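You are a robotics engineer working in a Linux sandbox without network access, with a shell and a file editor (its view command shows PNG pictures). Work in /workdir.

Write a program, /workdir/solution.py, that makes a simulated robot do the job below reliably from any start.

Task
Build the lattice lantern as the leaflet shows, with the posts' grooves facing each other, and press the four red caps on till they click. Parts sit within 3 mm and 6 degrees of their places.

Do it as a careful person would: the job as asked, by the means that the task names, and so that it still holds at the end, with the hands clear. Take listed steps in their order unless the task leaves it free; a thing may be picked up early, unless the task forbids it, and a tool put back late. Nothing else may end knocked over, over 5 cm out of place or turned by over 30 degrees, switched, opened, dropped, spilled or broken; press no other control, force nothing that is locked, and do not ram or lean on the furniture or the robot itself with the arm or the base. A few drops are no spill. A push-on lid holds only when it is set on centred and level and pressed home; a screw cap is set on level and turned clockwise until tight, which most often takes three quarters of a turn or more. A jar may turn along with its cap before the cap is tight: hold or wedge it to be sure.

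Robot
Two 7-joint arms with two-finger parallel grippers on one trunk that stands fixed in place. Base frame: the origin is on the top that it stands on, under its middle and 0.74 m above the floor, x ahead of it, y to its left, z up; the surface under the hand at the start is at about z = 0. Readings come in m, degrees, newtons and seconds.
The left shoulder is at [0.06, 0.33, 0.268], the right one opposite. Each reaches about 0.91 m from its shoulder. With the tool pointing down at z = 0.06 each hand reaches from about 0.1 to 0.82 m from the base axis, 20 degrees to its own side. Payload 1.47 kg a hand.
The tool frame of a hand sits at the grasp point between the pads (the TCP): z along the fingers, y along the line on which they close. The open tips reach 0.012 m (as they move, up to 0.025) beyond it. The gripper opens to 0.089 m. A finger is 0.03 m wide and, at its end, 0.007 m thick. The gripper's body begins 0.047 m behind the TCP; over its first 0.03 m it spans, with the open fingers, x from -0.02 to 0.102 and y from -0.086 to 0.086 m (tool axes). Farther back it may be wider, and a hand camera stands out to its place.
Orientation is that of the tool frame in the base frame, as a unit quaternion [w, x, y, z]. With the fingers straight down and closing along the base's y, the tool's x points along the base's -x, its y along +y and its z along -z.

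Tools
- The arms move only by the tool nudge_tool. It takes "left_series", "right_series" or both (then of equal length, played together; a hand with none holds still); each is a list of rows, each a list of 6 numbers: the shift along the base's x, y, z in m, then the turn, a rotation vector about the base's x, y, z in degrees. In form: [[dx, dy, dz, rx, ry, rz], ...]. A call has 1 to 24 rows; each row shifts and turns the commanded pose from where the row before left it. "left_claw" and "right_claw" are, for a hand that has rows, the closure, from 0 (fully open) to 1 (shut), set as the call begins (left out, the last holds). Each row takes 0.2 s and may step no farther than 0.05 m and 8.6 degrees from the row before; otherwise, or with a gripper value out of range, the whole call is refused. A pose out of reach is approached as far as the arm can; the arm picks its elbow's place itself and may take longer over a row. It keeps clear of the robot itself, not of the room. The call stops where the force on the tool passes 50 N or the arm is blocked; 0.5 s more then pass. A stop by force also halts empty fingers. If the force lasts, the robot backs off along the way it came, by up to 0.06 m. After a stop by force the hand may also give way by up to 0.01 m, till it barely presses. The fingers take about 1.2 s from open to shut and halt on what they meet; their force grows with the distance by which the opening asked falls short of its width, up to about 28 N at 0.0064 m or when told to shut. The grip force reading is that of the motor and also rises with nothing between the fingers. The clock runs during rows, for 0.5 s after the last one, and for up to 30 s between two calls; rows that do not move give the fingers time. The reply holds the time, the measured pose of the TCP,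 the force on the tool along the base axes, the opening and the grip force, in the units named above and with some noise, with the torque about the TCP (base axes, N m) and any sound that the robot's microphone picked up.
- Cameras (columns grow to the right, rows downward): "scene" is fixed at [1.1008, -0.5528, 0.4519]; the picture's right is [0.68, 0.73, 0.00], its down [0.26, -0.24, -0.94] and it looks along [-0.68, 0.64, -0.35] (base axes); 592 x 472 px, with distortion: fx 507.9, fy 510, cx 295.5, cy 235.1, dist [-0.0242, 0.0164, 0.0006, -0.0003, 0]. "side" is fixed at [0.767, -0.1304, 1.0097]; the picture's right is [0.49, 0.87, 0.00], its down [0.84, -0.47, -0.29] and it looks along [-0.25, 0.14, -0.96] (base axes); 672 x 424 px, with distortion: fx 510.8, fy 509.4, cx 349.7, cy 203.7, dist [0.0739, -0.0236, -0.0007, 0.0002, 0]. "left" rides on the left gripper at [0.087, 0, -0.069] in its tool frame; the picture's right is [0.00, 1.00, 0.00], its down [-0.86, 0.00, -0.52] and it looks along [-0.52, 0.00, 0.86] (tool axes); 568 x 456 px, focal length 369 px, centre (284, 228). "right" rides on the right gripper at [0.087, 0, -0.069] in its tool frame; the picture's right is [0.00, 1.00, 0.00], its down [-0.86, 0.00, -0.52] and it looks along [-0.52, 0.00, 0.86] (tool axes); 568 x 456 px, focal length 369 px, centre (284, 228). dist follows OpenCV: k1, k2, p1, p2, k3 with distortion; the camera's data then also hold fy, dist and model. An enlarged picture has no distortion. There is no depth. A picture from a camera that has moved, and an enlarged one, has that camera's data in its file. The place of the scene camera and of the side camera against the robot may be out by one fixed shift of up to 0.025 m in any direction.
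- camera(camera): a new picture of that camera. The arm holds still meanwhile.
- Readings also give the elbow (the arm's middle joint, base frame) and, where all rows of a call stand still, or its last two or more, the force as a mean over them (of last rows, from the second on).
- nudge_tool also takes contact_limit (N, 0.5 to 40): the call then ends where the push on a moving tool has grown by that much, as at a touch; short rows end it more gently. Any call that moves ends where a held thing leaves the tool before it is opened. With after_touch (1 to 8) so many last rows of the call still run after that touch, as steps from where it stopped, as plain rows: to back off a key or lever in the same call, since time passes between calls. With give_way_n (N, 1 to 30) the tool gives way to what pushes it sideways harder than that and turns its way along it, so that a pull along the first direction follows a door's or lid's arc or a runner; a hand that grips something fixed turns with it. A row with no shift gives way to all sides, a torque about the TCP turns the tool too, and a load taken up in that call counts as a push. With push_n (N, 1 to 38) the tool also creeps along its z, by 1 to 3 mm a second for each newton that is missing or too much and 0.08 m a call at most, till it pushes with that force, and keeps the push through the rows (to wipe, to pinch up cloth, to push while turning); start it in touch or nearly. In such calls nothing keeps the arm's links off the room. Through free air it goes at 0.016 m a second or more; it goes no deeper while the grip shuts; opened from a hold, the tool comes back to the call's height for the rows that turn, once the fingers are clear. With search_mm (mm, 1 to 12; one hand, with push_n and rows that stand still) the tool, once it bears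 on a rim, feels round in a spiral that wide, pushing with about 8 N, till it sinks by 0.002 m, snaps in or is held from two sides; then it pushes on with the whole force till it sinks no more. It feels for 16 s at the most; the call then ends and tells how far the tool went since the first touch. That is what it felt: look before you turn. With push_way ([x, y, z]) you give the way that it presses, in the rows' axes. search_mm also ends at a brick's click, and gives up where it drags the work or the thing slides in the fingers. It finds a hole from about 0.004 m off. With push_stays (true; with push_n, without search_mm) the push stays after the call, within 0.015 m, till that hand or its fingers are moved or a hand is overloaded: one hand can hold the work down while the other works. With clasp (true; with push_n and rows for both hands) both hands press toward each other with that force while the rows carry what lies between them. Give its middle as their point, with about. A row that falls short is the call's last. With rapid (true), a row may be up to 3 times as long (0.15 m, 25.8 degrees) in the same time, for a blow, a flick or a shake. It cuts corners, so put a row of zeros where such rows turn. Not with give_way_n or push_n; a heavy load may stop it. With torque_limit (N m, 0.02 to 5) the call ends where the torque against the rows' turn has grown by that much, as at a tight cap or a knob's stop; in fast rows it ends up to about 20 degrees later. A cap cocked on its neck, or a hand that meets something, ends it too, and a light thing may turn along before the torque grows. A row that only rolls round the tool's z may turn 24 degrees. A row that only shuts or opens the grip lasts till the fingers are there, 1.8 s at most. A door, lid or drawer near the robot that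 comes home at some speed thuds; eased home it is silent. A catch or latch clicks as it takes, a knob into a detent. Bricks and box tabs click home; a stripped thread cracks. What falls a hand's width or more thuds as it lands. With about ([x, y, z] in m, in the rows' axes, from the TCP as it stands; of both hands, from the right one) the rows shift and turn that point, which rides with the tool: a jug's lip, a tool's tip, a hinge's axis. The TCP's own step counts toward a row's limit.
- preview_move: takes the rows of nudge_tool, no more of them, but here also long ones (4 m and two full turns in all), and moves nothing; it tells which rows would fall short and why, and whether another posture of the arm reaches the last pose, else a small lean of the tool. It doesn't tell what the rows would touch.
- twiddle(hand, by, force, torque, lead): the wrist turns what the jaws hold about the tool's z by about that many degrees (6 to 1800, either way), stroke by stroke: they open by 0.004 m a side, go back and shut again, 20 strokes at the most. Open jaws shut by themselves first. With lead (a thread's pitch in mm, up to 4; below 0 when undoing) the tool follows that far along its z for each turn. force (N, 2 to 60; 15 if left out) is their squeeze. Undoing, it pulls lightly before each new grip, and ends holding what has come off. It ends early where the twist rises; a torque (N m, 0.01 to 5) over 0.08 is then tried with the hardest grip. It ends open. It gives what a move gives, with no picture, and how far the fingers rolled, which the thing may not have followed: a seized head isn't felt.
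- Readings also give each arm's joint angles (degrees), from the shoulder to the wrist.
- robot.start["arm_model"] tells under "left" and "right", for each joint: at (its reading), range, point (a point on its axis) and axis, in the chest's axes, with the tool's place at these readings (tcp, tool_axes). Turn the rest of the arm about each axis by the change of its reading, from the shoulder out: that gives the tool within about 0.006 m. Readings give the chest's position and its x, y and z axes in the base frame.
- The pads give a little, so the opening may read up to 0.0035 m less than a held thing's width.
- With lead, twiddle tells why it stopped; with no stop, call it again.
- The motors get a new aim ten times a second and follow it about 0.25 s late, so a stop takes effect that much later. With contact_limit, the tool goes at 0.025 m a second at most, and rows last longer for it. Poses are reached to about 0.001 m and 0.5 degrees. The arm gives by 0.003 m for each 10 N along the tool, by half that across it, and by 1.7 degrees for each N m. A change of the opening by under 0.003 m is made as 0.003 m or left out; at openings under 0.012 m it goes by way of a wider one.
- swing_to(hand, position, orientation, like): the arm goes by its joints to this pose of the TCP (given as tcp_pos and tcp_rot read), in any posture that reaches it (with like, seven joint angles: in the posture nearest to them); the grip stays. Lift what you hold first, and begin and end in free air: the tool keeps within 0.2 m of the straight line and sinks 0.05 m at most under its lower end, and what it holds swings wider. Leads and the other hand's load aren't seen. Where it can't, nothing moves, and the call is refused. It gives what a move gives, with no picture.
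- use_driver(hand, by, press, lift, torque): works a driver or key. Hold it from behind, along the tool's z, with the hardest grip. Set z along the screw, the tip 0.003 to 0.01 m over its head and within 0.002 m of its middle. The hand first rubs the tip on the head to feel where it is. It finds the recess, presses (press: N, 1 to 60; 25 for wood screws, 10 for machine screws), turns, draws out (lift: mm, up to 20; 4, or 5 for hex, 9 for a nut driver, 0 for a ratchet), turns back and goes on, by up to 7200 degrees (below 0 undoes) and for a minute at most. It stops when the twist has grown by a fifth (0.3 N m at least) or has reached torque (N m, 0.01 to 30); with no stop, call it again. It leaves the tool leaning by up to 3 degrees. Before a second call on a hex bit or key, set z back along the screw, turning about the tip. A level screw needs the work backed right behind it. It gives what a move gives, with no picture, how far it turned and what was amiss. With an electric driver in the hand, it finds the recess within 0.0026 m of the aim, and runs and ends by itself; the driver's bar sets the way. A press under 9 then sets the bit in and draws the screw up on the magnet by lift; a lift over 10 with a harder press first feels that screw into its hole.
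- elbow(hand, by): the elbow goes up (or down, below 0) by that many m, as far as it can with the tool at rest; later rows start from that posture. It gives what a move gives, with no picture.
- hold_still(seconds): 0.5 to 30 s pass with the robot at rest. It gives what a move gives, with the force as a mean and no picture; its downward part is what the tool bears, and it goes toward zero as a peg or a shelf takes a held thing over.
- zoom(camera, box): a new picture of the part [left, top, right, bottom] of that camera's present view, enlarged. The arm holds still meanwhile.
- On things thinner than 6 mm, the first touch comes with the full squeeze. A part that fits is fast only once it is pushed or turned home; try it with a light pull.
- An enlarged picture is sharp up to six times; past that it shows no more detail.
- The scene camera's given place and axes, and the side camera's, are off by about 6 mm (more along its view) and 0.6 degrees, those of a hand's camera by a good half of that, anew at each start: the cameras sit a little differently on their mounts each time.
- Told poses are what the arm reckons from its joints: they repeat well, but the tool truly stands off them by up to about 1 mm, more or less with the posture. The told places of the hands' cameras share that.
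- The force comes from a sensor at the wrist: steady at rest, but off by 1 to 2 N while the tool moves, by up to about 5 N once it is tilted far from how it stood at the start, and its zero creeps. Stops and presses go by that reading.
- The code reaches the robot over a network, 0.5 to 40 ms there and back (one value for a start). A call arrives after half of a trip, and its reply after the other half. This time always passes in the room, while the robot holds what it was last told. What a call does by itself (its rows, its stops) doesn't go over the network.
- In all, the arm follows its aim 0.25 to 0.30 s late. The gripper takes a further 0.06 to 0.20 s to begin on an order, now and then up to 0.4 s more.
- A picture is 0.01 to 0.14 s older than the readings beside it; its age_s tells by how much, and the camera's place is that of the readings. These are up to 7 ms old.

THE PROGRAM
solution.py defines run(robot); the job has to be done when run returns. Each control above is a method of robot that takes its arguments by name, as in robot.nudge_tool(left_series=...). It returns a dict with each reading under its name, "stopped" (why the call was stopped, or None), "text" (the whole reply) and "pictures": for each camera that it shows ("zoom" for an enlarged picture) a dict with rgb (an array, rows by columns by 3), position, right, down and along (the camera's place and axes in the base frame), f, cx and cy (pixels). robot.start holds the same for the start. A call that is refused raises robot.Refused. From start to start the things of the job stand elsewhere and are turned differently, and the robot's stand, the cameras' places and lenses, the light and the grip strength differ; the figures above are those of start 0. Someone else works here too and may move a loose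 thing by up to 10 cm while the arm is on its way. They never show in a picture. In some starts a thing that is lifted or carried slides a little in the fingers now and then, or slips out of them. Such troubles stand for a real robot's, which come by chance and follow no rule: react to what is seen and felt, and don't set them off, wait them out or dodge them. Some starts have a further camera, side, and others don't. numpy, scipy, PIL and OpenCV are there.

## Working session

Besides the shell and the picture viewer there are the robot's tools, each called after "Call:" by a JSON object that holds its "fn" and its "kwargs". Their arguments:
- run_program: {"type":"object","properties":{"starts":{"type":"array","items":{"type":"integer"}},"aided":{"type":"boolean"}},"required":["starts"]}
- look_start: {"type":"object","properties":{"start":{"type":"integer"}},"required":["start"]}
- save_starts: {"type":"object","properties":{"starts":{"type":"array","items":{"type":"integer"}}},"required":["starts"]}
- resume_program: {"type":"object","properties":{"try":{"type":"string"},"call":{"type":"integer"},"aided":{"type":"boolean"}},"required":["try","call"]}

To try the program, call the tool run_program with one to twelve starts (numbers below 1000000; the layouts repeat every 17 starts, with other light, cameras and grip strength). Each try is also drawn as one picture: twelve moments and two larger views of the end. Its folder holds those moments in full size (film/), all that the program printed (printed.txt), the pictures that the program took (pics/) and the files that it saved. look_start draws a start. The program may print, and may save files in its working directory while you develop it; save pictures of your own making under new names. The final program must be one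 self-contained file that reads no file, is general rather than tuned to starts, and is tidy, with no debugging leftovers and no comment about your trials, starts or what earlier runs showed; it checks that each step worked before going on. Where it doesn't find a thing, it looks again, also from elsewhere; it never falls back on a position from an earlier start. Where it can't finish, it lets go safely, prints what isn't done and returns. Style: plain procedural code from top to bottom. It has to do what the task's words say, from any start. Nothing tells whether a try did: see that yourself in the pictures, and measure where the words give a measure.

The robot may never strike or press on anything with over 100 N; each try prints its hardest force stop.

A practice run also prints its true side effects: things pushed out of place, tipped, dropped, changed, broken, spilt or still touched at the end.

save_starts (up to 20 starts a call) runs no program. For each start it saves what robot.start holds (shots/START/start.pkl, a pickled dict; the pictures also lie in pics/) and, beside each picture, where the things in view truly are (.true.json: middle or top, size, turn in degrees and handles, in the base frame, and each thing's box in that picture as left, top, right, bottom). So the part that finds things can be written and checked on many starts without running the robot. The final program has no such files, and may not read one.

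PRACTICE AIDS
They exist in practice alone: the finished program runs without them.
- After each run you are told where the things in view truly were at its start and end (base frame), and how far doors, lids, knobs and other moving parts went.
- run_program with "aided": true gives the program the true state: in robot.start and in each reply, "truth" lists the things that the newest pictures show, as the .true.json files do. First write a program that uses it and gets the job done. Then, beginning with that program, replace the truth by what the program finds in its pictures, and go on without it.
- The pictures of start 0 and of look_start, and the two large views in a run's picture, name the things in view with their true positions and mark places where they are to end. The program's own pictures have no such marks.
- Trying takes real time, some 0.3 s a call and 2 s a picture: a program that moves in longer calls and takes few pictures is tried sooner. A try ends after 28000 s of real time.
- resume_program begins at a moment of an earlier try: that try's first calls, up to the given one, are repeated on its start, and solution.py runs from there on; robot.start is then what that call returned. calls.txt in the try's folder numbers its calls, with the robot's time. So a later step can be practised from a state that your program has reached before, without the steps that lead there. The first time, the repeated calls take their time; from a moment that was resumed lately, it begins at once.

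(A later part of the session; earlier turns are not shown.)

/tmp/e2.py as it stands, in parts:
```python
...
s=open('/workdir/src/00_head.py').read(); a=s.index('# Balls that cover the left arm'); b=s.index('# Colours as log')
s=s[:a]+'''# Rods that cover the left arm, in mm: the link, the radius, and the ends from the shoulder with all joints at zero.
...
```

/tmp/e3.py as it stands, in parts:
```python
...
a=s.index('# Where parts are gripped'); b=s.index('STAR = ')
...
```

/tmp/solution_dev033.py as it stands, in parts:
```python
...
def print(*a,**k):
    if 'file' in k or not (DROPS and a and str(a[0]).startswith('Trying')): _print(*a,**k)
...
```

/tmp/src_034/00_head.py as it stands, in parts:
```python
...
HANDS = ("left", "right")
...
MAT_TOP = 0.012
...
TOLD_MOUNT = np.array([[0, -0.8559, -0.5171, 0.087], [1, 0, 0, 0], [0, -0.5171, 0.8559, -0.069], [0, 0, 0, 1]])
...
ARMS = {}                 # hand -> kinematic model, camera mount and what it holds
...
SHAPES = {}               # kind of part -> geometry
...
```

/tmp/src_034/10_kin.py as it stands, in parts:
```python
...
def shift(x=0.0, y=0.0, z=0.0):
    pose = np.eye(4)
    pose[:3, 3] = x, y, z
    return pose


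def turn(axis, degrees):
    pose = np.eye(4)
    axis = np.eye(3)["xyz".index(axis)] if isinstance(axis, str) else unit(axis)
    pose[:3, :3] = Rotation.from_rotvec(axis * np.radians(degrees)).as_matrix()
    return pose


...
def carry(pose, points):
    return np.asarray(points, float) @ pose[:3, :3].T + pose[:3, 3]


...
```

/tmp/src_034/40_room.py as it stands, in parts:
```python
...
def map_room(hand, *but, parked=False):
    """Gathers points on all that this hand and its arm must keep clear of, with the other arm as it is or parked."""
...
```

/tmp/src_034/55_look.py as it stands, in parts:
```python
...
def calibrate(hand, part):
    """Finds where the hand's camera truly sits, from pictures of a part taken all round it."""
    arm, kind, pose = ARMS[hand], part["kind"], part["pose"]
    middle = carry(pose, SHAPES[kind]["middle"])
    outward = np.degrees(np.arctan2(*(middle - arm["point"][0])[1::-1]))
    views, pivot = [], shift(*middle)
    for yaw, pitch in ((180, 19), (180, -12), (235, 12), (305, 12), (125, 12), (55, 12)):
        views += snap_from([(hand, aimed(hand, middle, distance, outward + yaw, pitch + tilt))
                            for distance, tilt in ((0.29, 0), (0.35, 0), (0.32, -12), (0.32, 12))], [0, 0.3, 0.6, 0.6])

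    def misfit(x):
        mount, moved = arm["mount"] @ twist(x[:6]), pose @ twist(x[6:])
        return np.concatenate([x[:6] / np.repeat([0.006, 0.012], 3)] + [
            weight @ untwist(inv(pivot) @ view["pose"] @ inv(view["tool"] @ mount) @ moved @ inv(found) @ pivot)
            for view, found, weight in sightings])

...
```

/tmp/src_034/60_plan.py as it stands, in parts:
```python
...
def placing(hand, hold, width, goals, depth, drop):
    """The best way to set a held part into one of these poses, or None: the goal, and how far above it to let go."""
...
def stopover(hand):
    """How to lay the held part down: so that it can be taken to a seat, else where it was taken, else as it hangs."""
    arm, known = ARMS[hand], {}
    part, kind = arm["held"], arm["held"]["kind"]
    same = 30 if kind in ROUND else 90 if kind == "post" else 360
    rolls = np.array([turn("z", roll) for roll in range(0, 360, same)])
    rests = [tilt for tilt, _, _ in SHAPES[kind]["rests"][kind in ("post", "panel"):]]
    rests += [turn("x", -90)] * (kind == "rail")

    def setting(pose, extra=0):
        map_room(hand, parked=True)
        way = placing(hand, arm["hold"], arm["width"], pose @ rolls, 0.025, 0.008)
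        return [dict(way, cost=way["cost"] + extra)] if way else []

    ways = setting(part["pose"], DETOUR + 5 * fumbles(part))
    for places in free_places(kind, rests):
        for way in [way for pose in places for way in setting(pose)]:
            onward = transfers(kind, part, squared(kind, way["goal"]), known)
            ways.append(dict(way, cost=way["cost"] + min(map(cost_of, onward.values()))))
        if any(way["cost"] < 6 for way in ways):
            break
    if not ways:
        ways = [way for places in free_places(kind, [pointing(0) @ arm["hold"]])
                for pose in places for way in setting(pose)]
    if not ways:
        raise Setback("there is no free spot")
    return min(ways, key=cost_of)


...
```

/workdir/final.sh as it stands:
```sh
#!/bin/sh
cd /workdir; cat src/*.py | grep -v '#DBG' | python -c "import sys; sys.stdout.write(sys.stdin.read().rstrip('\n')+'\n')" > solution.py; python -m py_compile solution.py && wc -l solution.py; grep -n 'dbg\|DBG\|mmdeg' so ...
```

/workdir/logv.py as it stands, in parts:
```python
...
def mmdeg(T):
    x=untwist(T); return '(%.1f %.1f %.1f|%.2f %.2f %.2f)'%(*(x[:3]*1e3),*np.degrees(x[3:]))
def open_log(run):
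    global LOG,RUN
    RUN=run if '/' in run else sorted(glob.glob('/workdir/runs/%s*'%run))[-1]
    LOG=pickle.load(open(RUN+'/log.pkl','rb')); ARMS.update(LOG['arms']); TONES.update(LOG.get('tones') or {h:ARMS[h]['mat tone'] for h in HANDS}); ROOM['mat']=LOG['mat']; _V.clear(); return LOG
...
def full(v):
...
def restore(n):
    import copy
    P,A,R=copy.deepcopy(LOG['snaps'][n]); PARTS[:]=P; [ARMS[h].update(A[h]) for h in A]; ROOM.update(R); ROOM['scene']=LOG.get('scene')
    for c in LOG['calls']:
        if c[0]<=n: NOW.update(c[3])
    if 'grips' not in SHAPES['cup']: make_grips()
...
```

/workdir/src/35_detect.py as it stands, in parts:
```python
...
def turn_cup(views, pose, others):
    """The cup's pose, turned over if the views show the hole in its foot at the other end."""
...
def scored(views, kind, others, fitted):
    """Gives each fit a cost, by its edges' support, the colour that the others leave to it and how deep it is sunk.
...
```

```bash
cd /workdir && cat /tmp/ed.py && cp -r src /tmp/src_before036 && python - <<'E'
exec(open('/tmp/ed.py').read())
import re
p='src/55_look.py'; s=open(p).read()
old='''        return np.concatenate([x[:6] / np.repeat([0.006, 0.012], 3)] + [
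'''
new='''        afloat = carry(moved, SHAPES[kind]["middle"])[2] - SHAPES[kind]["middle"][2] - MAT_TOP
        return np.concatenate([x[:6] / np.repeat([0.006, 0.012], 3), [afloat / 0.0004]] + [
'''
assert old in s; s=s.replace(old,new)
old='''from pictures of a part taken all round it."""'''
new='''from pictures taken all round a board that lies on the mat."""'''
assert old in s; s=s.replace(old,new)
open(p,'w').write(s)
p='src/60_plan.py'; s=open(p).read()
old='''    def setting(pose, extra=0):
        map_room(hand, parked=True)
        way = placing(hand, arm["hold"], arm["width"], pose @ rolls, 0.025, 0.008)
'''
new='''    def setting(pose, extra=0, drop=0.008):
        map_room(hand, parked=True)
        way = placing(hand, arm["hold"], arm["width"], pose @ rolls, 0.025, drop)
'''
assert old in s; s=s.replace(old,new)
old='''                for pose in places for way in setting(pose)]
    if not ways:
        raise'''
new='''                for pose in places for way in setting(pose, drop=0.05)]
    if not ways:
        raise'''
assert old in s; s=s.replace(old,new)
open(p,'w').write(s)
E
cat off.py | head -40; grep -h "calibrated" runs/03[35]_*/dbg.txt runs/028*/dbg.txt | cut -c1-170; sed -n 82,133p src/20_shapes.py; tail -30 runs/034_start136/printed.txt
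```

```text
def sub(f,a,b,n=1):
    s=open('/workdir/src/'+f).read(); assert s.count(a)>=1,(f,a); assert n==0 or s.count(a)==n,(f,a,s.count(a)); open('/workdir/src/'+f,'w').write(s.replace(a,b))
import re
def setfn(f,name,new):
    """replace (or delete) a top-level function"""
    s=open('/workdir/src/'+f).read()
    m=re.search(r'^def %s\(.*?(?=^\S|\Z)'%name,s,re.S|re.M) if False else None
    lines=s.split('\n'); i=[k for k,l in enumerate(lines) if l.startswith('def %s('%name)]; assert len(i)==1,(f,name,i); i=i[0]; j=i+1
    while j<len(lines) and (lines[j]=='' or lines[j][0]==' '): j+=1
    out=lines[:i]+(new.strip('\n').split('\n')+['',''] if new.strip() else [])+lines[j:]
    open('/workdir/src/'+f,'w').write('\n'.join(out).rstrip('\n')+'\n\n\n')
# offline helpers: exec the sources, load logs
import glob,pickle,time,sys
for f in sorted(glob.glob('/workdir/src/*.py')): exec(compile(open(f).read(),f,'exec'))
np.set_printoptions(precision=2,suppress=True,linewidth=200)
make_shapes(); DEBUG=[]
def tool_of(r,h):
    q=r[h+'_tcp_rot']; T=shift(*r[h+'_tcp_pos']); T[:3,:3]=Rotation.from_quat([*q[1:],q[0]]).as_matrix(); return T
def log_views(run):
    out=[]
    for n,k,r in pickle.load(open(run+'/log.pkl','rb')):
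        if n in('zoom','camera') and k['camera'] in HANDS:
            h=k['camera']; c=r['pictures']['zoom' if n=='zoom' else h]
            P=shift(*c['position']); P[:3,:3]=Rotation.from_matrix(np.array([c['right'],c['down'],c['along']]).T).as_matrix()
            im=c['rgb'].astype(np.float32); clear=np.ones(im.shape[:2],np.float32)
            out.append(dict(held=[],hand=h,pose=P,told=P.copy(),f=c['f'],centre=np.array([c['cx'],c['cy']])-0.5,image=im,clear=clear,tool=tool_of(r,h),width=r[h+'_width'],truth=r.get('truth'),r=r,zoom=n=='zoom'))
    for h in HANDS:
        t=np.concatenate([tones(v['image'])[::4,::4].reshape(-1,3) for v in out if v['hand']==h] or [np.zeros((1,3))])
        ARMS.setdefault(h,{})['mat tone']=np.median(t[greenish(t)],axis=0)
    return out
def draw(view,items,others=[],s=2,crop=None,col=(0,255,255)):
    im=cv2.resize(view['image'][...,::-1].astype(np.uint8),None,fx=s,fy=s,interpolation=cv2.INTER_CUBIC)
    allp=[]
    for it in items:
        p,px,nr,ol,_=visible_edges(view,[it],[o for o in others+items if o is not it])
        for q,o in zip(px,ol):
            u=((q+.5)*s-.5); cv2.circle(im,(int(round(u[0]*16)),int(round(u[1]*16))),8,col if o else (255,128,0),-1,cv2.LINE_AA,4)
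        allp.append(px)
    if crop and len(np.concatenate(allp)):
        px=np.concatenate(allp); a=np.maximum((px.min(0)-crop)*s,0).astype(int); b=((px.max(0)+crop)*s).astype(int); im=im[a[1]:b[1],a[0]:b[0]]
    return im
from rect import tile
KIND={'oak lantern base':'base','red candle cup':'cup','battery candle':'candle','grooved walnut post':'post','lattice panel':'panel','maple rail':'rail','oak top frame':'frame'}
def truth_items(truth):
    out=[]
    for t in truth:
        k=KIND.get(t['name'])
        if k is None: continue
        out.append((k,shift(*t['centre'])@turn('z',t['yaw']+(0 if k!='post' else 0))@shift(*-SHAPES[k]['middle'])))
    return out
NOM=shift(0.087,0,-0.069)@turn('y',-31.14)@turn('z',90)
[50 71s] calibrated right 6 6 0.56 (1.2 3.2 2.3|0.05 0.24 -0.25) part (410.0 -162.7 12.4|0.06 0.03 0.26)
[70 95s] calibrated left 6 6 0.6858 (-1.2 0.1 -2.2|0.27 0.16 0.10) part (424.6 20.0 12.4|-0.03 0.02 0.11)
[50 65s] calibrated right 6 6 0.5873 (-0.5 2.7 -1.0|0.04 -0.00 0.15) part (406.9 -168.0 12.4|0.01 0.13 0.01)
[70 89s] calibrated left 6 6 0.6641 (-3.5 -1.0 0.6|-0.14 -0.01 -0.36) part (421.6 15.0 11.9|0.01 0.16 -0.08)
[50 69s] calibrated right 6 6 0.4433 (-3.4 2.4 3.8|0.05 -0.24 -0.28) part (410.0 -163.6 11.7|-0.07 0.03 0.01)
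[70 94s] calibrated left 6 6 0.4503 (-2.6 -2.8 -3.7|0.27 -0.46 0.06) part (425.3 19.9 12.0|-0.03 -0.04 0.01)
[50 66s] calibrated right 6 6 0.6505 (-0.8 -0.5 0.5|-0.38 -0.17 -0.21) part (410.1 -263.4 13.0|-0.02 -0.06 -0.20)
[70 90s] calibrated left 6 6 0.483 (-1.2 -1.2 6.5|-0.23 -0.23 -0.04) part (425.2 -79.7 11.2|0.08 -0.04 0.11)
[50 69s] calibrated right 6 6 0.5205 (0.9 -0.9 1.2|0.24 0.05 -0.09) part (409.2 -163.5 11.9|0.03 0.18 90.11)
[70 94s] calibrated left 6 6 0.5824 (-3.0 -0.2 4.5|-0.04 0.13 -0.41) part (424.6 19.6 11.7|0.01 0.04 -0.09)
[50 66s] calibrated right 6 6 0.6291 (-1.8 -1.5 -0.9|0.41 0.06 -0.03) part (412.9 -149.9 12.3|0.05 0.09 1.70)
[70 90s] calibrated left 6 6 0.5526 (-0.5 1.0 1.9|0.18 -0.27 0.14) part (424.7 20.7 11.4|0.03 0.07 0.07)
[50 72s] calibrated right 6 6 1.0487 (-0.4 -1.7 -0.4|0.06 0.03 0.26) part (410.4 -162.1 12.6|0.11 -0.10 90.11)
[70 96s] calibrated left 6 6 0.5577 (2.6 2.6 0.1|0.42 0.22 0.07) part (424.7 20.1 12.7|0.08 0.13 -0.08)
[50 68s] calibrated right 6 6 0.4236 (-5.0 1.7 -7.1|0.05 0.06 -0.01) part (459.8 -12.9 11.8|0.06 0.01 90.06)
[70 93s] calibrated left 6 6 0.6677 (-1.3 0.2 1.2|-0.18 0.09 -0.07) part (475.0 169.8 11.5|0.02 -0.03 0.04)
[50 70s] calibrated right 6 6 0.5831 (-3.3 2.5 1.1|0.17 -0.11 -0.03) part (315.9 -51.7 11.6|-0.03 -0.07 44.97)
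[70 94s] calibrated left 6 6 0.4645 (0.2 -0.8 -3.5|0.15 0.10 0.02) part (316.2 -51.7 12.1|-0.04 -0.04 44.92)
[50 70s] calibrated right 6 6 0.4752 (-2.0 2.0 -2.4|0.11 -0.26 0.24) part (410.2 -162.6 12.0|-0.05 -0.05 90.07)
[70 94s] calibrated left 6 6 0.625 (1.6 3.7 6.3|0.14 0.29 0.44) part (424.8 19.6 12.2|-0.05 0.05 89.98)
[50 68s] calibrated right 6 6 0.5486 (2.8 -1.2 3.7|0.03 -0.08 -0.25) part (460.4 -13.5 11.7|-0.03 -0.05 0.05)
[70 94s] calibrated left 6 6 0.9582 (0.5 -3.0 5.0|-0.02 -0.13 -0.37) part (475.0 169.9 11.9|-0.07 -0.05 0.14)
[50 70s] calibrated right 6 6 0.8259 (-2.6 2.2 -1.7|-0.51 0.31 0.02) part (459.0 -17.8 12.0|-0.06 -0.13 90.38)
[70 95s] calibrated left 6 6 0.7846 (-1.3 3.2 9.3|0.08 -0.01 -0.15) part (472.3 165.2 12.9|0.01 -0.03 0.30)
[50 67s] calibrated right 6 6 0.6051 (0.6 0.2 10.2|0.40 0.14 -0.25) part (410.7 -163.0 12.9|-0.03 -0.10 0.08)
[70 92s] calibrated left 6 6 0.6256 (3.3 -1.8 -8.0|0.24 0.08 0.13) part (424.8 20.4 10.2|-0.07 0.10 -0.10)
[50 71s] calibrated right 6 6 0.6358 (-0.9 5.1 -0.7|0.38 0.12 -0.29) part (410.0 -163.3 12.9|0.08 0.09 90.15)
[70 96s] calibrated left 6 6 0.8397 (2.7 5.7 -0.8|0.35 -0.05 0.25) part (424.2 19.7 12.2|-0.04 0.17 -0.20)
[50 71s] calibrated right 6 6 0.6978 (0.8 4.5 2.7|-0.07 -0.10 0.21) part (410.1 -162.9 12.0|0.02 -0.01 0.00)
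[70 96s] calibrated left 6 6 0.7692 (-0.9 2.2 7.4|0.61 0.19 -0.52) part (425.7 20.1 13.1|-0.02 -0.17 -0.10)
[50 69s] calibrated right 6 6 0.5495 (-6.1 -0.5 2.0|0.23 -0.37 -0.16) part (409.6 -162.5 11.8|-0.00 0.05 89.91)
[70 94s] calibrated left 6 6 0.7347 (0.5 1.6 1.2|-0.01 -0.01 -0.10) part (425.8 20.2 12.4|-0.04 -0.03 -0.03)
[50 69s] calibrated right 6 6 0.6743 (1.1 0.0 8.7|0.00 0.29 0.23) part (410.1 -163.2 12.7|0.04 0.03 0.19)
[70 93s] calibrated left 6 6 0.5104 (3.0 2.0 -2.8|0.09 0.18 0.13) part (425.0 20.3 11.8|0.10 0.06 -0.04)
[50 69s] calibrated right 6 6 0.695 (-0.1 -0.4 -5.5|0.23 -0.34 -0.32) part (407.1 -168.1 11.7|0.03 0.01 0.06)
[70 93s] calibrated left 6 6 0.5983 (-3.1 3.7 -1.2|0.15 0.19 -0.24) part (422.4 14.9 12.1|-0.06 0.03 -0.13)
[50 71s] calibrated right 6 6 0.5938 (-1.9 -0.2 1.4|0.15 -0.15 -0.30) part (410.1 -163.3 12.2|-0.06 -0.05 0.11)
[70 96s] calibrated left 6 6 1.2096 (2.6 -0.3 -4.7|0.02 0.16 0.58) part (425.7 20.3 14.2|0.06 0.00 -0.46)
[50 69s] calibrated right 6 6 0.599 (2.2 0.3 -6.0|0.05 -0.03 -0.00) part (410.4 -263.5 12.5|-0.02 -0.11 -0.06)
[70 92s] calibrated left 6 6 0.4091 (3.6 -0.6 -6.0|-0.09 0.29 -0.25) part (425.0 -80.1 11.9|-0.03 -0.02 0.07)
[50 76s] calibrated right 6 6 0.6223 (0.3 -0.0 -4.3|0.21 -0.29 -0.28) part (409.8 -163.0 12.5|-0.03 0.09 90.09)
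[70 100s] calibrated left 6 6 0.528 (-0.4 -0.3 -1.1|0.01 0.25 0.14) part (425.1 20.1 12.1|-0.03 0.01 -0.09)
[50 69s] calibrated right 6 6 0.5815 (-0.8 2.1 -0.0|0.06 0.21 -0.15) part (410.0 -163.1 12.0|0.01 -0.01 0.06)
[70 93s] calibrated left 6 6 0.7711 (1.3 0.5 -1.1|0.32 0.32 -0.20) part (425.2 20.0 12.4|-0.08 -0.02 -0.09)
[50 76s] calibrated right 6 6 0.4358 (-1.4 2.6 0.2|0.08 -0.49 -0.15) part (459.8 -13.1 11.7|0.01 -0.02 90.02)
[70 102s] calibrated left 6 6 0.9176 (2.9 2.8 1.6|-0.48 0.17 0.18) part (474.8 170.1 11.8|0.05 -0.03 90.08)
[50 74s] calibrated right 6 6 0.4905 (-1.1 4.3 -6.8|0.04 -0.01 -0.33) part (316.1 -51.9 11.7|-0.12 -0.05 45.21)
[71 100s] calibrated left 6 6 0.8907 (-0.5 -1.0 2.5|-0.15 0.05 0.04) part (316.4 -52.8 11.7|-0.31 -0.26 44.84)
[50 73s] calibrated right 6 6 0.4902 (-1.0 3.3 3.9|0.07 0.13 0.01) part (460.3 -12.8 12.3|-0.05 -0.03 90.09)
[70 98s] calibrated left 6 6 0.5904 (-2.5 0.5 -0.5|-0.09 -0.24 -0.10) part (474.1 170.8 11.0|-0.05 0.10 0.17)
[50 73s] calibrated right 6 6 0.4487 (3.2 5.1 4.6|0.39 -0.15 0.01) part (458.0 -18.3 12.2|-0.12 -0.05 0.33)
[70 98s] calibrated left 6 6 0.8504 (-3.5 -1.5 5.8|-0.01 0.14 -0.26) part (472.5 164.2 12.0|-0.10 -0.06 0.33)
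def make_shapes():
    corners = square(54)
    base, peg = prism(square(76), 0, 26), lathe((26, 5), (32.8, 5), (34, 3.9))
    bars = [prism(square(*b), 0, 10) for b in ((76, 21, 0, 55), (76, 21, 0, -55), (21, 34, 55, 0), (21, 34, -55, 0))]
    section = np.array([[10, 10], [3.7, 10], [3.7, 5], [-3.7, 5], [-3.7, 10], [-10, 10],
                        [-10, -10], [10, -10], [10, -3.7], [5, -3.7], [5, 3.7], [10, 3.7]])
    tenon = loft((-19, square(3.7)), (-16.5, square(5)), (0, square(5)))
    pin = lathe((118, 4), (136.5, 4), (139, 2.4))
    plan = np.array([[48.5, 3], [43.7, 3], [43.7, 6.4], [-43.7, 6.4], [-43.7, 3], [-48.5, 3]])
    bowl, foot = lathe((3, 19.8), (11.5, 25.4), (24, 25.4)), lathe((0, 19.8), (3, 19.8))
    wax = lathe((0, 17.8), (1.5, 19), (30, 19), (31.7, 18.4), (32.7, 17.2), (33, 16))
    flame = lathe((33, 3.3), (37, 4.5), (49, 0.8))
    collar = lathe((0, 9.3), (1.8, 10.2), (13, 10.2), (15, 8.3))
    dome = lathe((15, 8.3), (18, 8.9), (21, 7.8), (25, 5.3), (27, 2.5), (27.5, 0.8))
    plug = loft((0, square(31.3)), (2.5, square(33.3)), (8, square(33.3)))
    hip = loft((8, square(39)), (12, square(39)), (23.2, square(11)))
    neck, knob = lathe((23.2, 7), (28, 7)), lathe((28, 7), (30, 10.4), (41.5, 10.4), (45, 6))
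    board, lean = prism(square(1.5, 210, -1.5), 2, 315), turn("y", -28.7)
    SHAPES.update(
        base=shape([base, peg], [edges(base)] + [rim(square(5.2, 5.2, *c), 0, 26) for c in corners], 0.4, "oak"),
        frame=shape(bars, [edges(prism(square(76), 0, 10)), rim(square(34), 0, 10), rim(square(34), 0, 10, 0)]
                    + [rim(disc(4.75, *c), 0, 10) for c in corners], 0.4, "oak"),
        post=shape([prism(square(10), 0, 118), tenon, pin],
                   [edges(prism(section, 0, 118)), edges(tenon, [1, 2]), edges(pin, [0, 1])], 0.4, "walnut"),
        panel=shape([prism(square(48.5, 3), 0, 97)], None, 0.5, "cherry"),
        rail=shape([prism(square(43.7, 6.4), 0, 20), prism(square(48.5, 3), 0, 20)],
                   [edges(prism(np.r_[plan, -plan], 0, 20))], 0.7, "maple"),
        cup=shape([bowl, foot],
                  [edges(bowl, [0]), edges(foot, [1]), rim(disc(19.8), 0, 24), rim(disc(5.8), 0, 9, 0)], 0.4, "red"),
        candle=shape([wax, flame], [edges(wax, [3, 4, 5]), edges(flame, [0, 1])], 0.0, "white"),
        cap=shape([collar, dome], [edges(collar, [2]), edges(dome, [0, 5]), rim(disc(4.5), 0, 9, 0)], 0.0, "red"),
        roof=shape([hip, plug, neck, knob],
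                   [edges(hip), edges(plug, [1, 2]), edges(knob, [0, 1, 2, 3])], 0.0, "walnut"),
        leaflet=shape([carry(lean, board)], [carry(lean, edges(board))], 0.0, "white"))
    SHAPES["leaflet"].update(inner=carry(lean, border(202, 10, 307)), beside=carry(lean, border(222, -12, 327)))
    SHAPES["candle"].update(middle=np.array([0, 0, 0.0165]), radius=0.033)
    SHAPES["panel"].update(inner=carry(turn("z", 90), border(45.5, 3, 94)))
    up, side, lying = np.eye(4), turn("x", 90), turn("y", 90)
    rests = dict(base=[(up, 90, 0)], frame=[(up, 90, 0)], post=[(up, 1, 0), (lying, 360, 0.2)],
                 panel=[(turn("z", 90), 1, 0), (side, 90, 0.3)], rail=[(up, 180, 0), (side, 180, 0.05)],
                 cup=[(up, 1, 0), (side @ side, 1, 0.1), (lying, 360, 0.1)], candle=[(up, 1, 0), (lying, 360, 0.1)],
                 cap=[(lying, 360, 0), (up, 1, 0.1)], roof=[(up, 90, 0), (turn("y", 135), 360, 0.2)],
                 leaflet=[(up, 360, 0)])
    for kind, form in SHAPES.items():
        tilt, yaw = 1 if kind == "base" else 3 if kind in ("frame", "post", "panel") else 9, 18 if kind in ROUND else 4
        form.update(rests=rests[kind], doubt=(3, 3, 4, tilt, tilt, yaw) if kind != "leaflet" else (10, 10, 2, 1, 1, 3))
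    groove = edges(prism(section, 0, 118), [0])[[8, 9, 10, 20, 23]]
    SHAPES["groove"] = shape(SHAPES["post"]["bodies"], [groove], 0.4, "walnut")
    SHAPES["ends"] = shape(SHAPES["post"]["bodies"], [edges(tenon, [2]), edges(pin, [0, 1])], 0.4, "walnut")
    SHAPES["post rack"] = shape([prism(square(27, 16), 0, 23), prism(square(30, 39), 0, 4)])
    SHAPES["panel rack"] = shape([prism(square(15, 41), 0, 24), prism(square(24, 52), 0, 4)])

Trying again: there is no free spot.
Trying again: there is no free spot.
Trying again: there is no free spot.
Trying again: there is no free spot.
Trying again: there is no free spot.
Trying again: there is no free spot.
Trying again: there is no free spot.
Trying again: there is no free spot.
Trying again: there is no free spot.
Trying again: there is no free spot.
Trying again: there is no free spot.
Trying again: there is no free spot.
Trying again: there is no free spot.
Trying again: there is no free spot.
Trying again: there is no free spot.
Trying again: there is no free spot.
Trying again: there is no free spot.
Trying again: there is no free spot.
Trying again: there is no free spot.
Trying again: there is no free spot.
Trying again: there is no free spot.
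Trying again: there is no free spot.
Trying again: there is no free spot.
Trying again: there is no free spot.
Trying again: there is no free spot.
Trying again: there is no free spot.
Trying again: there is no free spot.
Trying again: there is no free spot.
Trying again: there is no free spot.
Not done: cap, roof.
```

```bash
cd /workdir && cat dev3.py | head -80; sed -n 28,64p src/70_steps.py; cat /tmp/t40.py
```

```text
# ================= development only
import pickle, time as _time, traceback as _tb
np.set_printoptions(precision=1,suppress=True,linewidth=220)
NOW['calls']=0; FITS=[]; CALLS=[]; EVENTS=[]
def mmdeg(T):
    x=untwist(T); return '(%.1f %.1f %.1f|%.2f %.2f %.2f)'%(*(x[:3]*1e3),*np.degrees(x[3:]))
def dbg(*a):
    if a[0]=='SETBACK': NOW['setbacks']=NOW.get('setbacks',0)+1
    with open('dbg.txt','a') as f: print('[%d %.0fs]'%(NOW['calls'],NOW.get('time_s',0)),*[round(float(x),4) if isinstance(x,(float,np.floating)) else x for x in a],file=f)
_KIND={'oak lantern base':'base','red candle cup':'cup','battery candle':'candle','grooved walnut post':'post','lattice panel':'panel','maple rail':'rail','oak top frame':'frame'}
def versus(kind,poses):
    out=''
    for p in poses:
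        m=carry(p,SHAPES[kind]['middle']); ts=[t for t in NOW.get('truth',[]) if _KIND.get(t['name'])==kind and 'centre' in t]
        if ts:
            t=min(ts,key=lambda t:norm(m-t['centre'])); out+=' vs truth %s yaw %.1f'%(((m-t['centre'])*1e3).round(1).tolist(),(heading(p)-t.get('yaw',0)+45)%90-45)
    return out
_call=call
def call(name,**k):
    NOW['calls']+=1
    try: r=_call(name,**k)
    except Exception as e:
        dbg('REFUSED',name,e); NOW['calls']-=1; raise
    CALLS.append((NOW['calls'],name,k,{a:b for a,b in r.items() if a not in('pictures','arm_model')}))
    if 'truth' in r: NOW['truth']=r['truth']
    if r.get('stopped') and 'as much as was asked' not in r['stopped']: dbg('STOPPED',name,r['stopped'])
    for a in r:
        if 'sound' in a or 'heard' in a: dbg('SOUND',a,r[a])
    for l in r.get('text','').split('\n'):
        if 'leant' in l: dbg('LEANT',l)
    return r
_fit=fit
def _slim(v): return {a:b for a,b in v.items() if a in('pose','f','centre','camera','hands','tool','width','held','call')}
def fit(views,items,others,spread,pivot=None,**k):
    r=_fit(views,items,others,spread,pivot,**k)
    FITS.append(dict(at=NOW['calls'],who=_tb.extract_stack(limit=2)[0].name,views=[_slim(v) for v in views],items=items,others=others,spread=spread,pivot=pivot,result=r)); return r
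import copy as _copy
SNAPS={}; MAXSET=8; RESUME=None
_holder=holder
def holder():
    SNAPS[NOW['calls']]=_copy.deepcopy((PARTS,{h:{k:v for k,v in a.items() if k!='lens'} for h,a in ARMS.items()},{k:v for k,v in ROOM.items() if k not in('tree','cloud','scene')}))
    dbg('-- checkpoint')
    return _holder()
_get_ready=get_ready
def get_ready(robot):
    global RESUME
    if robot.start['time_s']<0.5: return _get_ready(robot)
    def _t(r): return min(abs(float(l.split()[1])-robot.start['time_s']) for l in open('/workdir/runs/%s/calls.txt'%r[0]) if l.split()[0]==str(r[1]))
    RESUME=min(RESUME,key=_t); dbg('resume',RESUME,_t(RESUME))
    L=pickle.load(open('/workdir/runs/%s/log.pkl'%RESUME[0],'rb')); P,A,R=L['snaps'][RESUME[1]]; old='tones' not in L; R.setdefault('doubted',[]); R.setdefault('fumbled',[])
    if old:
        st=pickle.load(open('/workdir/shots/%s/start.pkl'%RESUME[0].split('start')[1],'rb')); L['scene']=dict(to_view(st['pictures']['scene']),error=np.eye(4)); L['tones']={h:A[h]['mat tone'] for h in A}; L['tones']['scene']=mat_tone([L['scene']['image']]); [a.setdefault('tries',0) for a in A.values()]; [L['arms'][h].update(lens=to_view(st['pictures'][h])) for h in A]
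    TONES.update(L['tones']); ROOM['scene']=L['scene']
    PARTS[:]=P; ARMS.update({h:dict(A[h],lens=L['arms'][h]['lens']) for h in A}); ROOM.update(R); NOW.update(robot.start,robot=robot,clicks=0,calls=RESUME[1]); make_shapes(); make_grips(); nudge('left',[[0]*6])
    if old: place_scene_camera()
    HOOK()
def HOOK(): pass
def dump():
    pickle.dump(dict(fits=FITS,calls=CALLS,arms=ARMS,parts=PARTS,mat=ROOM.get('mat'),snaps=SNAPS,tones=TONES,scene=ROOM.get('scene'),survey=NOW.get('dbg survey'),surveys=NOW.get('dbg surveys')),open('log.pkl','wb'))
_run=run
def run(robot):
    t=_time.time()
    try: _run(robot)
    except TestEnd: print('test ends')
    except Exception: print(_tb.format_exc())
    dump(); print('real',round(_time.time()-t),'cpu',round(_time.process_time()),'calls',NOW['calls'],'sim',NOW.get('time_s'))

# ---- practice only: let chosen parts fall on the way, to try the recovery
DROPS={}; _rng=None; _armed=[None]; SEED=0; LAST='roof'; AGAIN={}; SKIP=()
class TestEnd(Exception): pass
def _drop(hand):
    dbg('TEST DROP',ARMS[hand]['held']['kind'],mmdeg(tool(hand)@ARMS[hand]['hold']))
    nudge(hand,[[0]*6],**{hand+'_claw':max(0.,1-(ARMS[hand]['width']+0.03)/FULL_OPENING)}); nudge(hand,[[0]*6]*2); nudge(hand,[[0]*6],**{hand+'_claw':1.0})
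    raise Setback('test drop')
_fetch=fetch
def fetch(way):
    global _rng
    if _rng is None: _rng=np.random.default_rng(int(abs(ROOM['mat'][0,3]+ROOM['mat'][1,3])*1e7)+SEED)
    _fetch(way); k=way['part']['kind']; n=COUNTS[k]-len(free_seats(k)); hand=way['hand']
def fetch(way):
    """Takes a part in the way planned."""
    hand, part = way["hand"], way["part"]
    arm, kind, planned = ARMS[hand], part["kind"], part["pose"]
    dbg("FETCH", kind, hand, "seat", way["seat"], "cost", way["cost"], "hold", mmdeg(way["hold"]), "open", way["opening"])  #DBG
    take_turn(hand)
    open_to(hand, FULL_OPENING)
    with shunning(hand, planned @ way["grab"]):
        travel(hand, planned @ way["grab"] @ shift(z=-BACK), way["joints"])
        measure_part(hand, part)
    grab = part["pose"] @ way["grab"]
    map_room(hand, part)
    distance, angle = apart(kind, planned, part["pose"])
    if (distance > 0.012 or angle > 12 or box_room(grab, swept_hand(way["opening"])) < 0.001
            or floor_room(grab, hand_boxes(way["width"])) < 0.0003):
        raise Setback(f"the {kind} lies otherwise than it seemed")
    with shunning(hand, grab):
        if not arm_can_slide(hand, grab):
            raise Setback(f"the arm has no room to reach the {kind}")
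    glide(hand, grab @ shift(z=-BACK))
    open_to(hand, way["opening"])
    try:
        with shunning(hand, grab):
            close_in(hand, part, grab, way)
    except Setback:
        ROOM["fumbled"].append((kind, part["pose"]))
        open_to(hand, way["opening"])
        slide(hand, grab @ shift(z=-BACK), 0.06)
        raise
    arm.update(held=part, hold=way["hold"], width=way["width"], seat=way["seat"], tries=0)
    part.pop("seat", None)
    PARTS[:] = [known for known in PARTS if known is part or "seat" in known
                or overlap((known["kind"], known["pose"]), (kind, part["pose"])) < 0.2]
    rises = (rise for rise in np.arange(0.07, 0.2, 0.02) if hand_room(hand, shift(z=rise) @ grab) > 0.018)
    lift(hand, next(rises, 0.2))


__name__='x'
exec(open('/workdir/simplan.py').read())
load('033_start128'); simulate()
open_log('033_start128'); restore(max(n for n in LOG['snaps'] if n<=641)); 
p=min(loose('rail'),key=lambda p:p['pose'][0,3]); w=dragging(p); print(w and (w['hand'],w['step'],w['cost'],w['on_top']))
restore(max(n for n in LOG['snaps'] if n<=983)); p=min(loose('cap'),key=lambda p:p['pose'][0,3]); w=dragging(p); print(w and (w['hand'],w['step'],w['cost'],w['on_top']))
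```

```bash
cd /workdir && cat > /tmp/t42.py <<'E'
exec(open('/workdir/logv.py').read())
import sys
for run in sys.argv[1:]:
    L=open_log(run); restore(min(L['snaps']))
    for hand in HANDS:
        F=[f for f in L['fits'] if f['who']=='calibrate' and f['views'][0]['camera']==hand]
        seen={}
        for f in F: seen.setdefault(f['views'][0]['call'],f)
        F=list(seen.values())[:6]; old=ARMS[hand]['mount'].copy()
        V=[full(f['views'][0]) for f in F]; it=iter(V)
        snap_from=lambda c,d:[v for v in [next(it,None)] if v]
        kind,pose=F[0]['items'][0]; others=F[0]['others']; standing=lambda *a:others
        ARMS[hand]['mount']=TOLD_MOUNT
        print(run,hand,'was',mmdeg(inv(TOLD_MOUNT)@old)); calibrate(hand,dict(kind=kind,pose=pose)); print('    change',mmdeg(inv(old)@ARMS[hand]['mount']))
E
cat > /tmp/t43.py <<'E'
exec(open('/workdir/logv.py').read())
import sys
dbg=lambda *a:None
for run in sorted(glob.glob('/workdir/runs/033_*'))+sorted(glob.glob('/workdir/runs/028_*')):
    L=open_log(run); restore(min(L['snaps'])); out=[]
    G={}
    for f in L['fits']:
        if f['who']=='scored_fits' and f['items'][0][0]=='cup' and not (len(f['views'])<=2 and f['pivot'] is not None): G.setdefault(f['at'],[]).append(f)
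    for at,fs in G.items():
        V=[full(v) for v in fs[0]['views']]; others=fs[0]['others']
        best=scored(V,'cup',others,[dict(pose=f['result'][0]@f['items'][0][1],support=f['result'][1],handicap=0.1*(f['result'][0]@f['items'][0][1])[2,2]**2*((f['result'][0]@f['items'][0][1])[2,2]<0)) for f in fs])[0]
        p=turn_cup(V,best['pose'],others)
        out.append('%d:%dv up%.1f%s'%(at,len(V),best['pose'][2,2],' FLIPPED' if p[:3,2]@best['pose'][:3,2]<0 else ''))
    print(run.split('/')[-1],out,flush=True)
E
cat > /tmp/t44.py <<'E'
exec(open('/workdir/logv.py').read())
L=open_log('033_start128')
n=[n for n,(P,A,R) in L['snaps'].items() if any(a['held'] and a['held']['kind']=='cap' for a in A.values())][0]
for z in (0.0,-0.018,-0.028):
  for tilt in (0,50,90):
    restore(n); hand=[h for h in HANDS if ARMS[h]['held']][0]; arm=ARMS[hand]
    m=shift(*SHAPES['cap']['middle']); mid=(arm['hold']@m); mid[:3,3]=[0,0,z]; arm['hold']=shift(*mid[:3,3])@turn('y',tilt)@shift(*-mid[:3,3])@mid@inv(m)
    t=time.time()
    try: w=stopover(hand); print(z,tilt,'cost',round(w['cost'],1),'rise',w['rise'],mmdeg(w['goal']),round(time.time()-t))
    except Setback as e: print(z,tilt,e)
E
(timeout 280 python /tmp/t43.py > /tmp/t43.out 2>&1 &) ; timeout 150 python /tmp/t42.py 035_start137 028_start107 033_start128 033_start121 033_start126; timeout 120 python /tmp/t44.py; cat /tmp/t43.out
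```

```text
035_start137 left was (3.3 -1.8 -8.0|0.24 0.08 0.13)
0.0 0 cost 1.0 rise 0.01 (342.1 -136.2 14.4|17.16 2.26 -104.32) 14
0.0 50 cost 1.0 rise 0.01 (334.0 -144.3 17.3|-39.92 -5.26 -101.31) 12
0.0 90 cost 1.4 rise 0.014 (330.2 -148.1 21.4|-84.26 -11.09 -87.87) 11
-0.018 0 cost 2.8 rise 0.028 (342.1 -136.2 14.4|17.16 2.26 -104.32) 12
-0.018 50 cost 2.8 rise 0.028 (334.0 -144.3 17.3|-39.92 -5.26 -101.31) 11
-0.018 90 cost 3.2 rise 0.032 (330.2 -148.1 21.4|-84.26 -11.09 -87.87) 10
-0.028 0 cost 3.9 rise 0.038 (337.1 -136.2 14.4|9.16 11.93 -14.91) 11
-0.028 50 cost 3.8 rise 0.038 (345.2 -144.3 17.3|-21.37 -27.84 -14.53) 10
-0.028 90 cost 4.3 rise 0.042 (349.0 -148.1 21.4|-45.77 -59.65 -12.79) 10
033_start121 ['70:8v up1.0', '81:2v up1.0', '126:3v up1.0']
033_start123 ['70:8v up1.0', '80:2v up1.0', '95:2v up0.5 FLIPPED', '102:2v up1.0', '111:2v up1.0', '155:3v up1.0']
033_start124 ['70:8v up1.0', '80:2v up1.0', '124:3v up1.0']
033_start126 ['70:8v up1.0', '80:2v up1.0', '126:3v up1.0', '263:8v up1.0']
033_start127 ['70:8v up1.0', '80:2v up1.0', '123:3v up1.0']
033_start128 ['70:8v up1.0', '80:2v up1.0', '131:3v up1.0']
033_start130 ['70:8v up1.0', '78:2v up1.0', '121:3v up1.0']
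033_start131 ['70:8v up1.0', '78:2v up1.0', '121:3v up1.0']
033_start132 ['70:8v up1.0', '80:2v up1.0', '124:3v up1.0']
033_start133 ['70:8v up1.0', '80:2v up1.0', '123:3v up1.0']
033_start134 ['70:8v up1.0', '80:2v up1.0', '123:3v up1.0']
033_start135 ['70:8v up1.0', '80:2v up1.0', '124:3v up1.0', '174:8v up1.0']
028_start102 ['70:8v up1.0', '80:2v up1.0', '124:3v up1.0']
028_start104 ['70:8v up1.0', '80:2v up1.0', '123:3v up1.0']
028_start105 ['70:8v up1.0', '80:2v up1.0', '123:3v up1.0']
028_start106 ['70:8v up1.0', '80:2v up1.0', '124:3v up1.0']
028_start107 ['70:8v up1.0', '80:2v up1.0', '124:3v up1.0', '222:8v up1.0']
Traceback (most recent call last):
  File "/tmp/t42.py", line 14, in <module>
    print(run,hand,'was',mmdeg(inv(TOLD_MOUNT)@old)); calibrate(hand,dict(kind=kind,pose=pose)); print('    change',mmdeg(inv(old)@ARMS[hand]['mount']))
                                                      ~~~~~~~~~^^^^^^^^^^^^^^^^^^^^^^^^^^^^^^^^
TypeError: calibrate() missing 1 required positional argument: 'B'
```

```bash
cd /workdir && grep -n "calibrate" off.py rect.py logv.py | head; sed -i '1a exec(compile(open("/workdir/src/55_look.py").read(),"l","exec"))' /tmp/t42.py; grep -n "^\[\(8[0-9]\|9[0-9]\|10[0-9]\|11[0-2]\) " runs/033_start123/dbg.txt | cut -c1-230; timeout 200 python /tmp/t42.py 035_start137 028_start107 033_start128 033_start121 033_start126; cat /tmp/t43.out | tail -8
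```

```text
off.py:52:def calibrate(obs,mount,B):
off.py:72:        mount,B,r,sd=calibrate(obs,mount,B)
44:[80 130s]    scores cup [(1.95, 0), (1.95, 0), (1.5, 0.1), (1.4, 0.2)]
45:[80 130s] measured cup (597.9 -202.6 12.2|-1.07 -0.40 -0.25) -> (597.8 -201.8 13.1|1.51 0.68 1.19) 
46:[85 135s] last look 1.9201 0.1721
47:[86 136s] SETBACK the cup has moved
48:[86 136s] -- checkpoint
49:[86 136s] FETCH cup right seat 0 cost 1.1942 hold (0.0 -0.0 28.8|155.88 -90.00 -0.00) open 0.0748
50:[95 150s]    scores cup [(0.82, 0.2), (0.57, 0.1), (0.46, 0.1), (0.21, 0)]
51:[95 150s] measured cup (597.8 -201.8 13.1|1.50 0.70 -0.24) -> (579.1 -173.6 37.3|-54.19 37.08 73.95) 
52:[95 150s] SETBACK the cup lies otherwise than it seemed
53:[95 150s] -- checkpoint
54:[95 150s] FETCH cup right seat 0 cost 1.3606 hold (4.7 0.0 28.2|178.46 -0.00 -23.49) open 0.0748
55:[102 162s]    scores cup [(1.96, 0), (1.6, 0.1), (1.51, 0.2), (1.34, 0.2)]
56:[102 162s] measured cup (579.1 -173.6 37.3|-43.69 -49.18 -74.78) -> (561.6 -139.8 12.5|0.05 0.17 -0.20) 
57:[102 162s] SETBACK the cup lies otherwise than it seemed
58:[102 162s] -- checkpoint
59:[102 162s] FETCH cup right seat 0 cost 0.1734 hold (0.0 0.0 28.8|-173.87 -46.59 0.00) open 0.0748
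60:[111 176s]    scores cup [(1.95, 0), (1.95, 0), (1.51, 0.1), (1.4, 0.2)]
61:[111 176s] measured cup (561.6 -139.8 12.5|0.05 0.17 -0.25) -> (561.9 -139.7 13.1|0.99 -0.64 0.81) 
035_start137 left was (3.3 -1.8 -8.0|0.24 0.08 0.13)
calibrated left 6 6 0.8221933941782732 (3.3 -1.6 -8.4|0.24 0.07 0.13) part (424.8 20.4 10.7|-0.07 0.10 -0.10)
    change (0.0 0.2 -0.4|0.00 -0.00 0.00)
035_start137 right was (0.6 0.2 10.2|0.40 0.14 -0.25)
calibrated right 6 6 0.6435639894972044 (0.6 -0.0 10.6|0.40 0.14 -0.25) part (410.7 -163.0 12.5|-0.02 -0.10 0.08)
    change (0.0 -0.2 0.4|-0.01 -0.00 0.00)
028_start107 left was (2.6 -0.3 -4.7|0.02 0.16 0.58)
calibrated left 6 6 1.3318065290863157 (2.6 -0.8 -3.2|0.02 0.15 0.59) part (425.7 20.3 12.6|0.06 0.00 -0.47)
    change (-0.0 -0.5 1.5|-0.00 -0.00 0.01)
028_start107 right was (-1.9 -0.2 1.4|0.15 -0.15 -0.30)
calibrated right 6 6 0.5851977826015028 (-1.9 -0.2 1.5|0.15 -0.15 -0.30) part (410.1 -163.3 12.1|-0.06 -0.05 0.11)
    change (0.0 -0.0 0.1|-0.00 0.00 -0.00)
033_start128 left was (-0.5 1.0 1.9|0.18 -0.27 0.14)
calibrated left 6 6 0.5713075458872082 (-0.5 1.1 1.7|0.18 -0.27 0.14) part (424.7 20.7 11.7|0.03 0.07 0.07)
    change (-0.0 0.1 -0.3|0.00 0.00 0.00)
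033_start128 right was (-1.8 -1.5 -0.9|0.41 0.06 -0.03)
calibrated right 6 6 0.629223898386106 (-1.8 -1.6 -0.8|0.40 0.06 -0.03) part (412.9 -149.9 12.1|0.05 0.09 1.70)
    change (-0.0 -0.1 0.1|-0.00 0.00 -0.00)
033_start121 left was (-1.2 0.1 -2.2|0.27 0.16 0.10)
calibrated left 6 6 0.6876062495957501 (-1.2 0.0 -1.9|0.27 0.16 0.09) part (424.6 20.0 12.2|-0.02 0.02 0.11)
    change (-0.0 -0.1 0.3|-0.00 0.00 -0.00)
033_start121 right was (1.2 3.2 2.3|0.05 0.24 -0.25)
calibrated right 6 6 0.5587158756888518 (1.2 3.1 2.4|0.05 0.24 -0.25) part (410.0 -162.7 12.2|0.06 0.03 0.26)
    change (0.0 -0.1 0.2|-0.00 -0.00 0.00)
033_start126 left was (-1.2 -1.2 6.5|-0.23 -0.23 -0.04)
calibrated left 6 6 0.516345817504198 (-1.1 -1.0 5.9|-0.23 -0.23 -0.03) part (425.2 -79.7 11.8|0.09 -0.04 0.09)
    change (0.0 0.2 -0.6|-0.00 -0.01 0.02)
033_start126 right was (-0.8 -0.5 0.5|-0.38 -0.17 -0.21)
calibrated right 6 6 0.700256628174459 (-0.8 -0.7 0.9|-0.39 -0.17 -0.21) part (410.1 -263.4 12.6|-0.02 -0.06 -0.20)
    change (0.0 -0.2 0.4|-0.00 -0.00 0.00)
028_start104 ['70:8v up1.0', '80:2v up1.0', '123:3v up1.0']
028_start105 ['70:8v up1.0', '80:2v up1.0', '123:3v up1.0']
028_start106 ['70:8v up1.0', '80:2v up1.0', '124:3v up1.0']
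028_start107 ['70:8v up1.0', '80:2v up1.0', '124:3v up1.0', '222:8v up1.0']
028_start109 ['70:8v up1.0', '80:2v up1.0', '94:2v up0.0 FLIPPED', '120:8v up1.0', '127:2v up1.0', '171:3v up1.0']
028_start110 ['70:8v up1.0', '80:2v up1.0', '123:3v up1.0']
028_start112 ['70:8v up1.0', '81:2v up0.9', '89:2v up0.9', '133:3v up1.0']
028_start114 ['70:8v up1.0', '79:2v up1.0', '123:3v up1.0']
```

```bash
cd /workdir && pkill -f t43.py; timeout 200 python /tmp/t40.py | tail -8; ./final.sh; awk 'length>120' solution.py; cp solution.py /tmp/solution_036.py; rm -rf /tmp/src_036; cp -r src /tmp/src_036
```

```text
2273 solution.py
0
```

```bash
cd /workdir && (timeout 900 python -u /tmp/t40.py > /tmp/t40.out 2>&1 &); sleep 40; cat /tmp/t40.out | cut -c1-160
```

```text
cup r seat 0 cost 0.4 pitch 0>0 open 24 rise 0 routes 1 1 q[37, 27, -30, 101, 16, 56, 60]>[44, 14, 0, 117, 0, 49, 134] 2.8s 0.0s
candle l seat 0 cost 1.1 pitch 1>0 open 24 rise 2 routes 1 1 q[-26, 31, 0, 90, 0, 59, 35]>[-40, 6, 0, 122, 0, 52, -10] 4.0s 0.1s
post r seat 3 cost 10.3 pitch 0>0 open 24 rise 0 routes 1 2 q[32, 4, -30, 113, 2, 64, 1]>[52, 8, 0, 109, 0, 63, -128] 9.7s 0.0s
```

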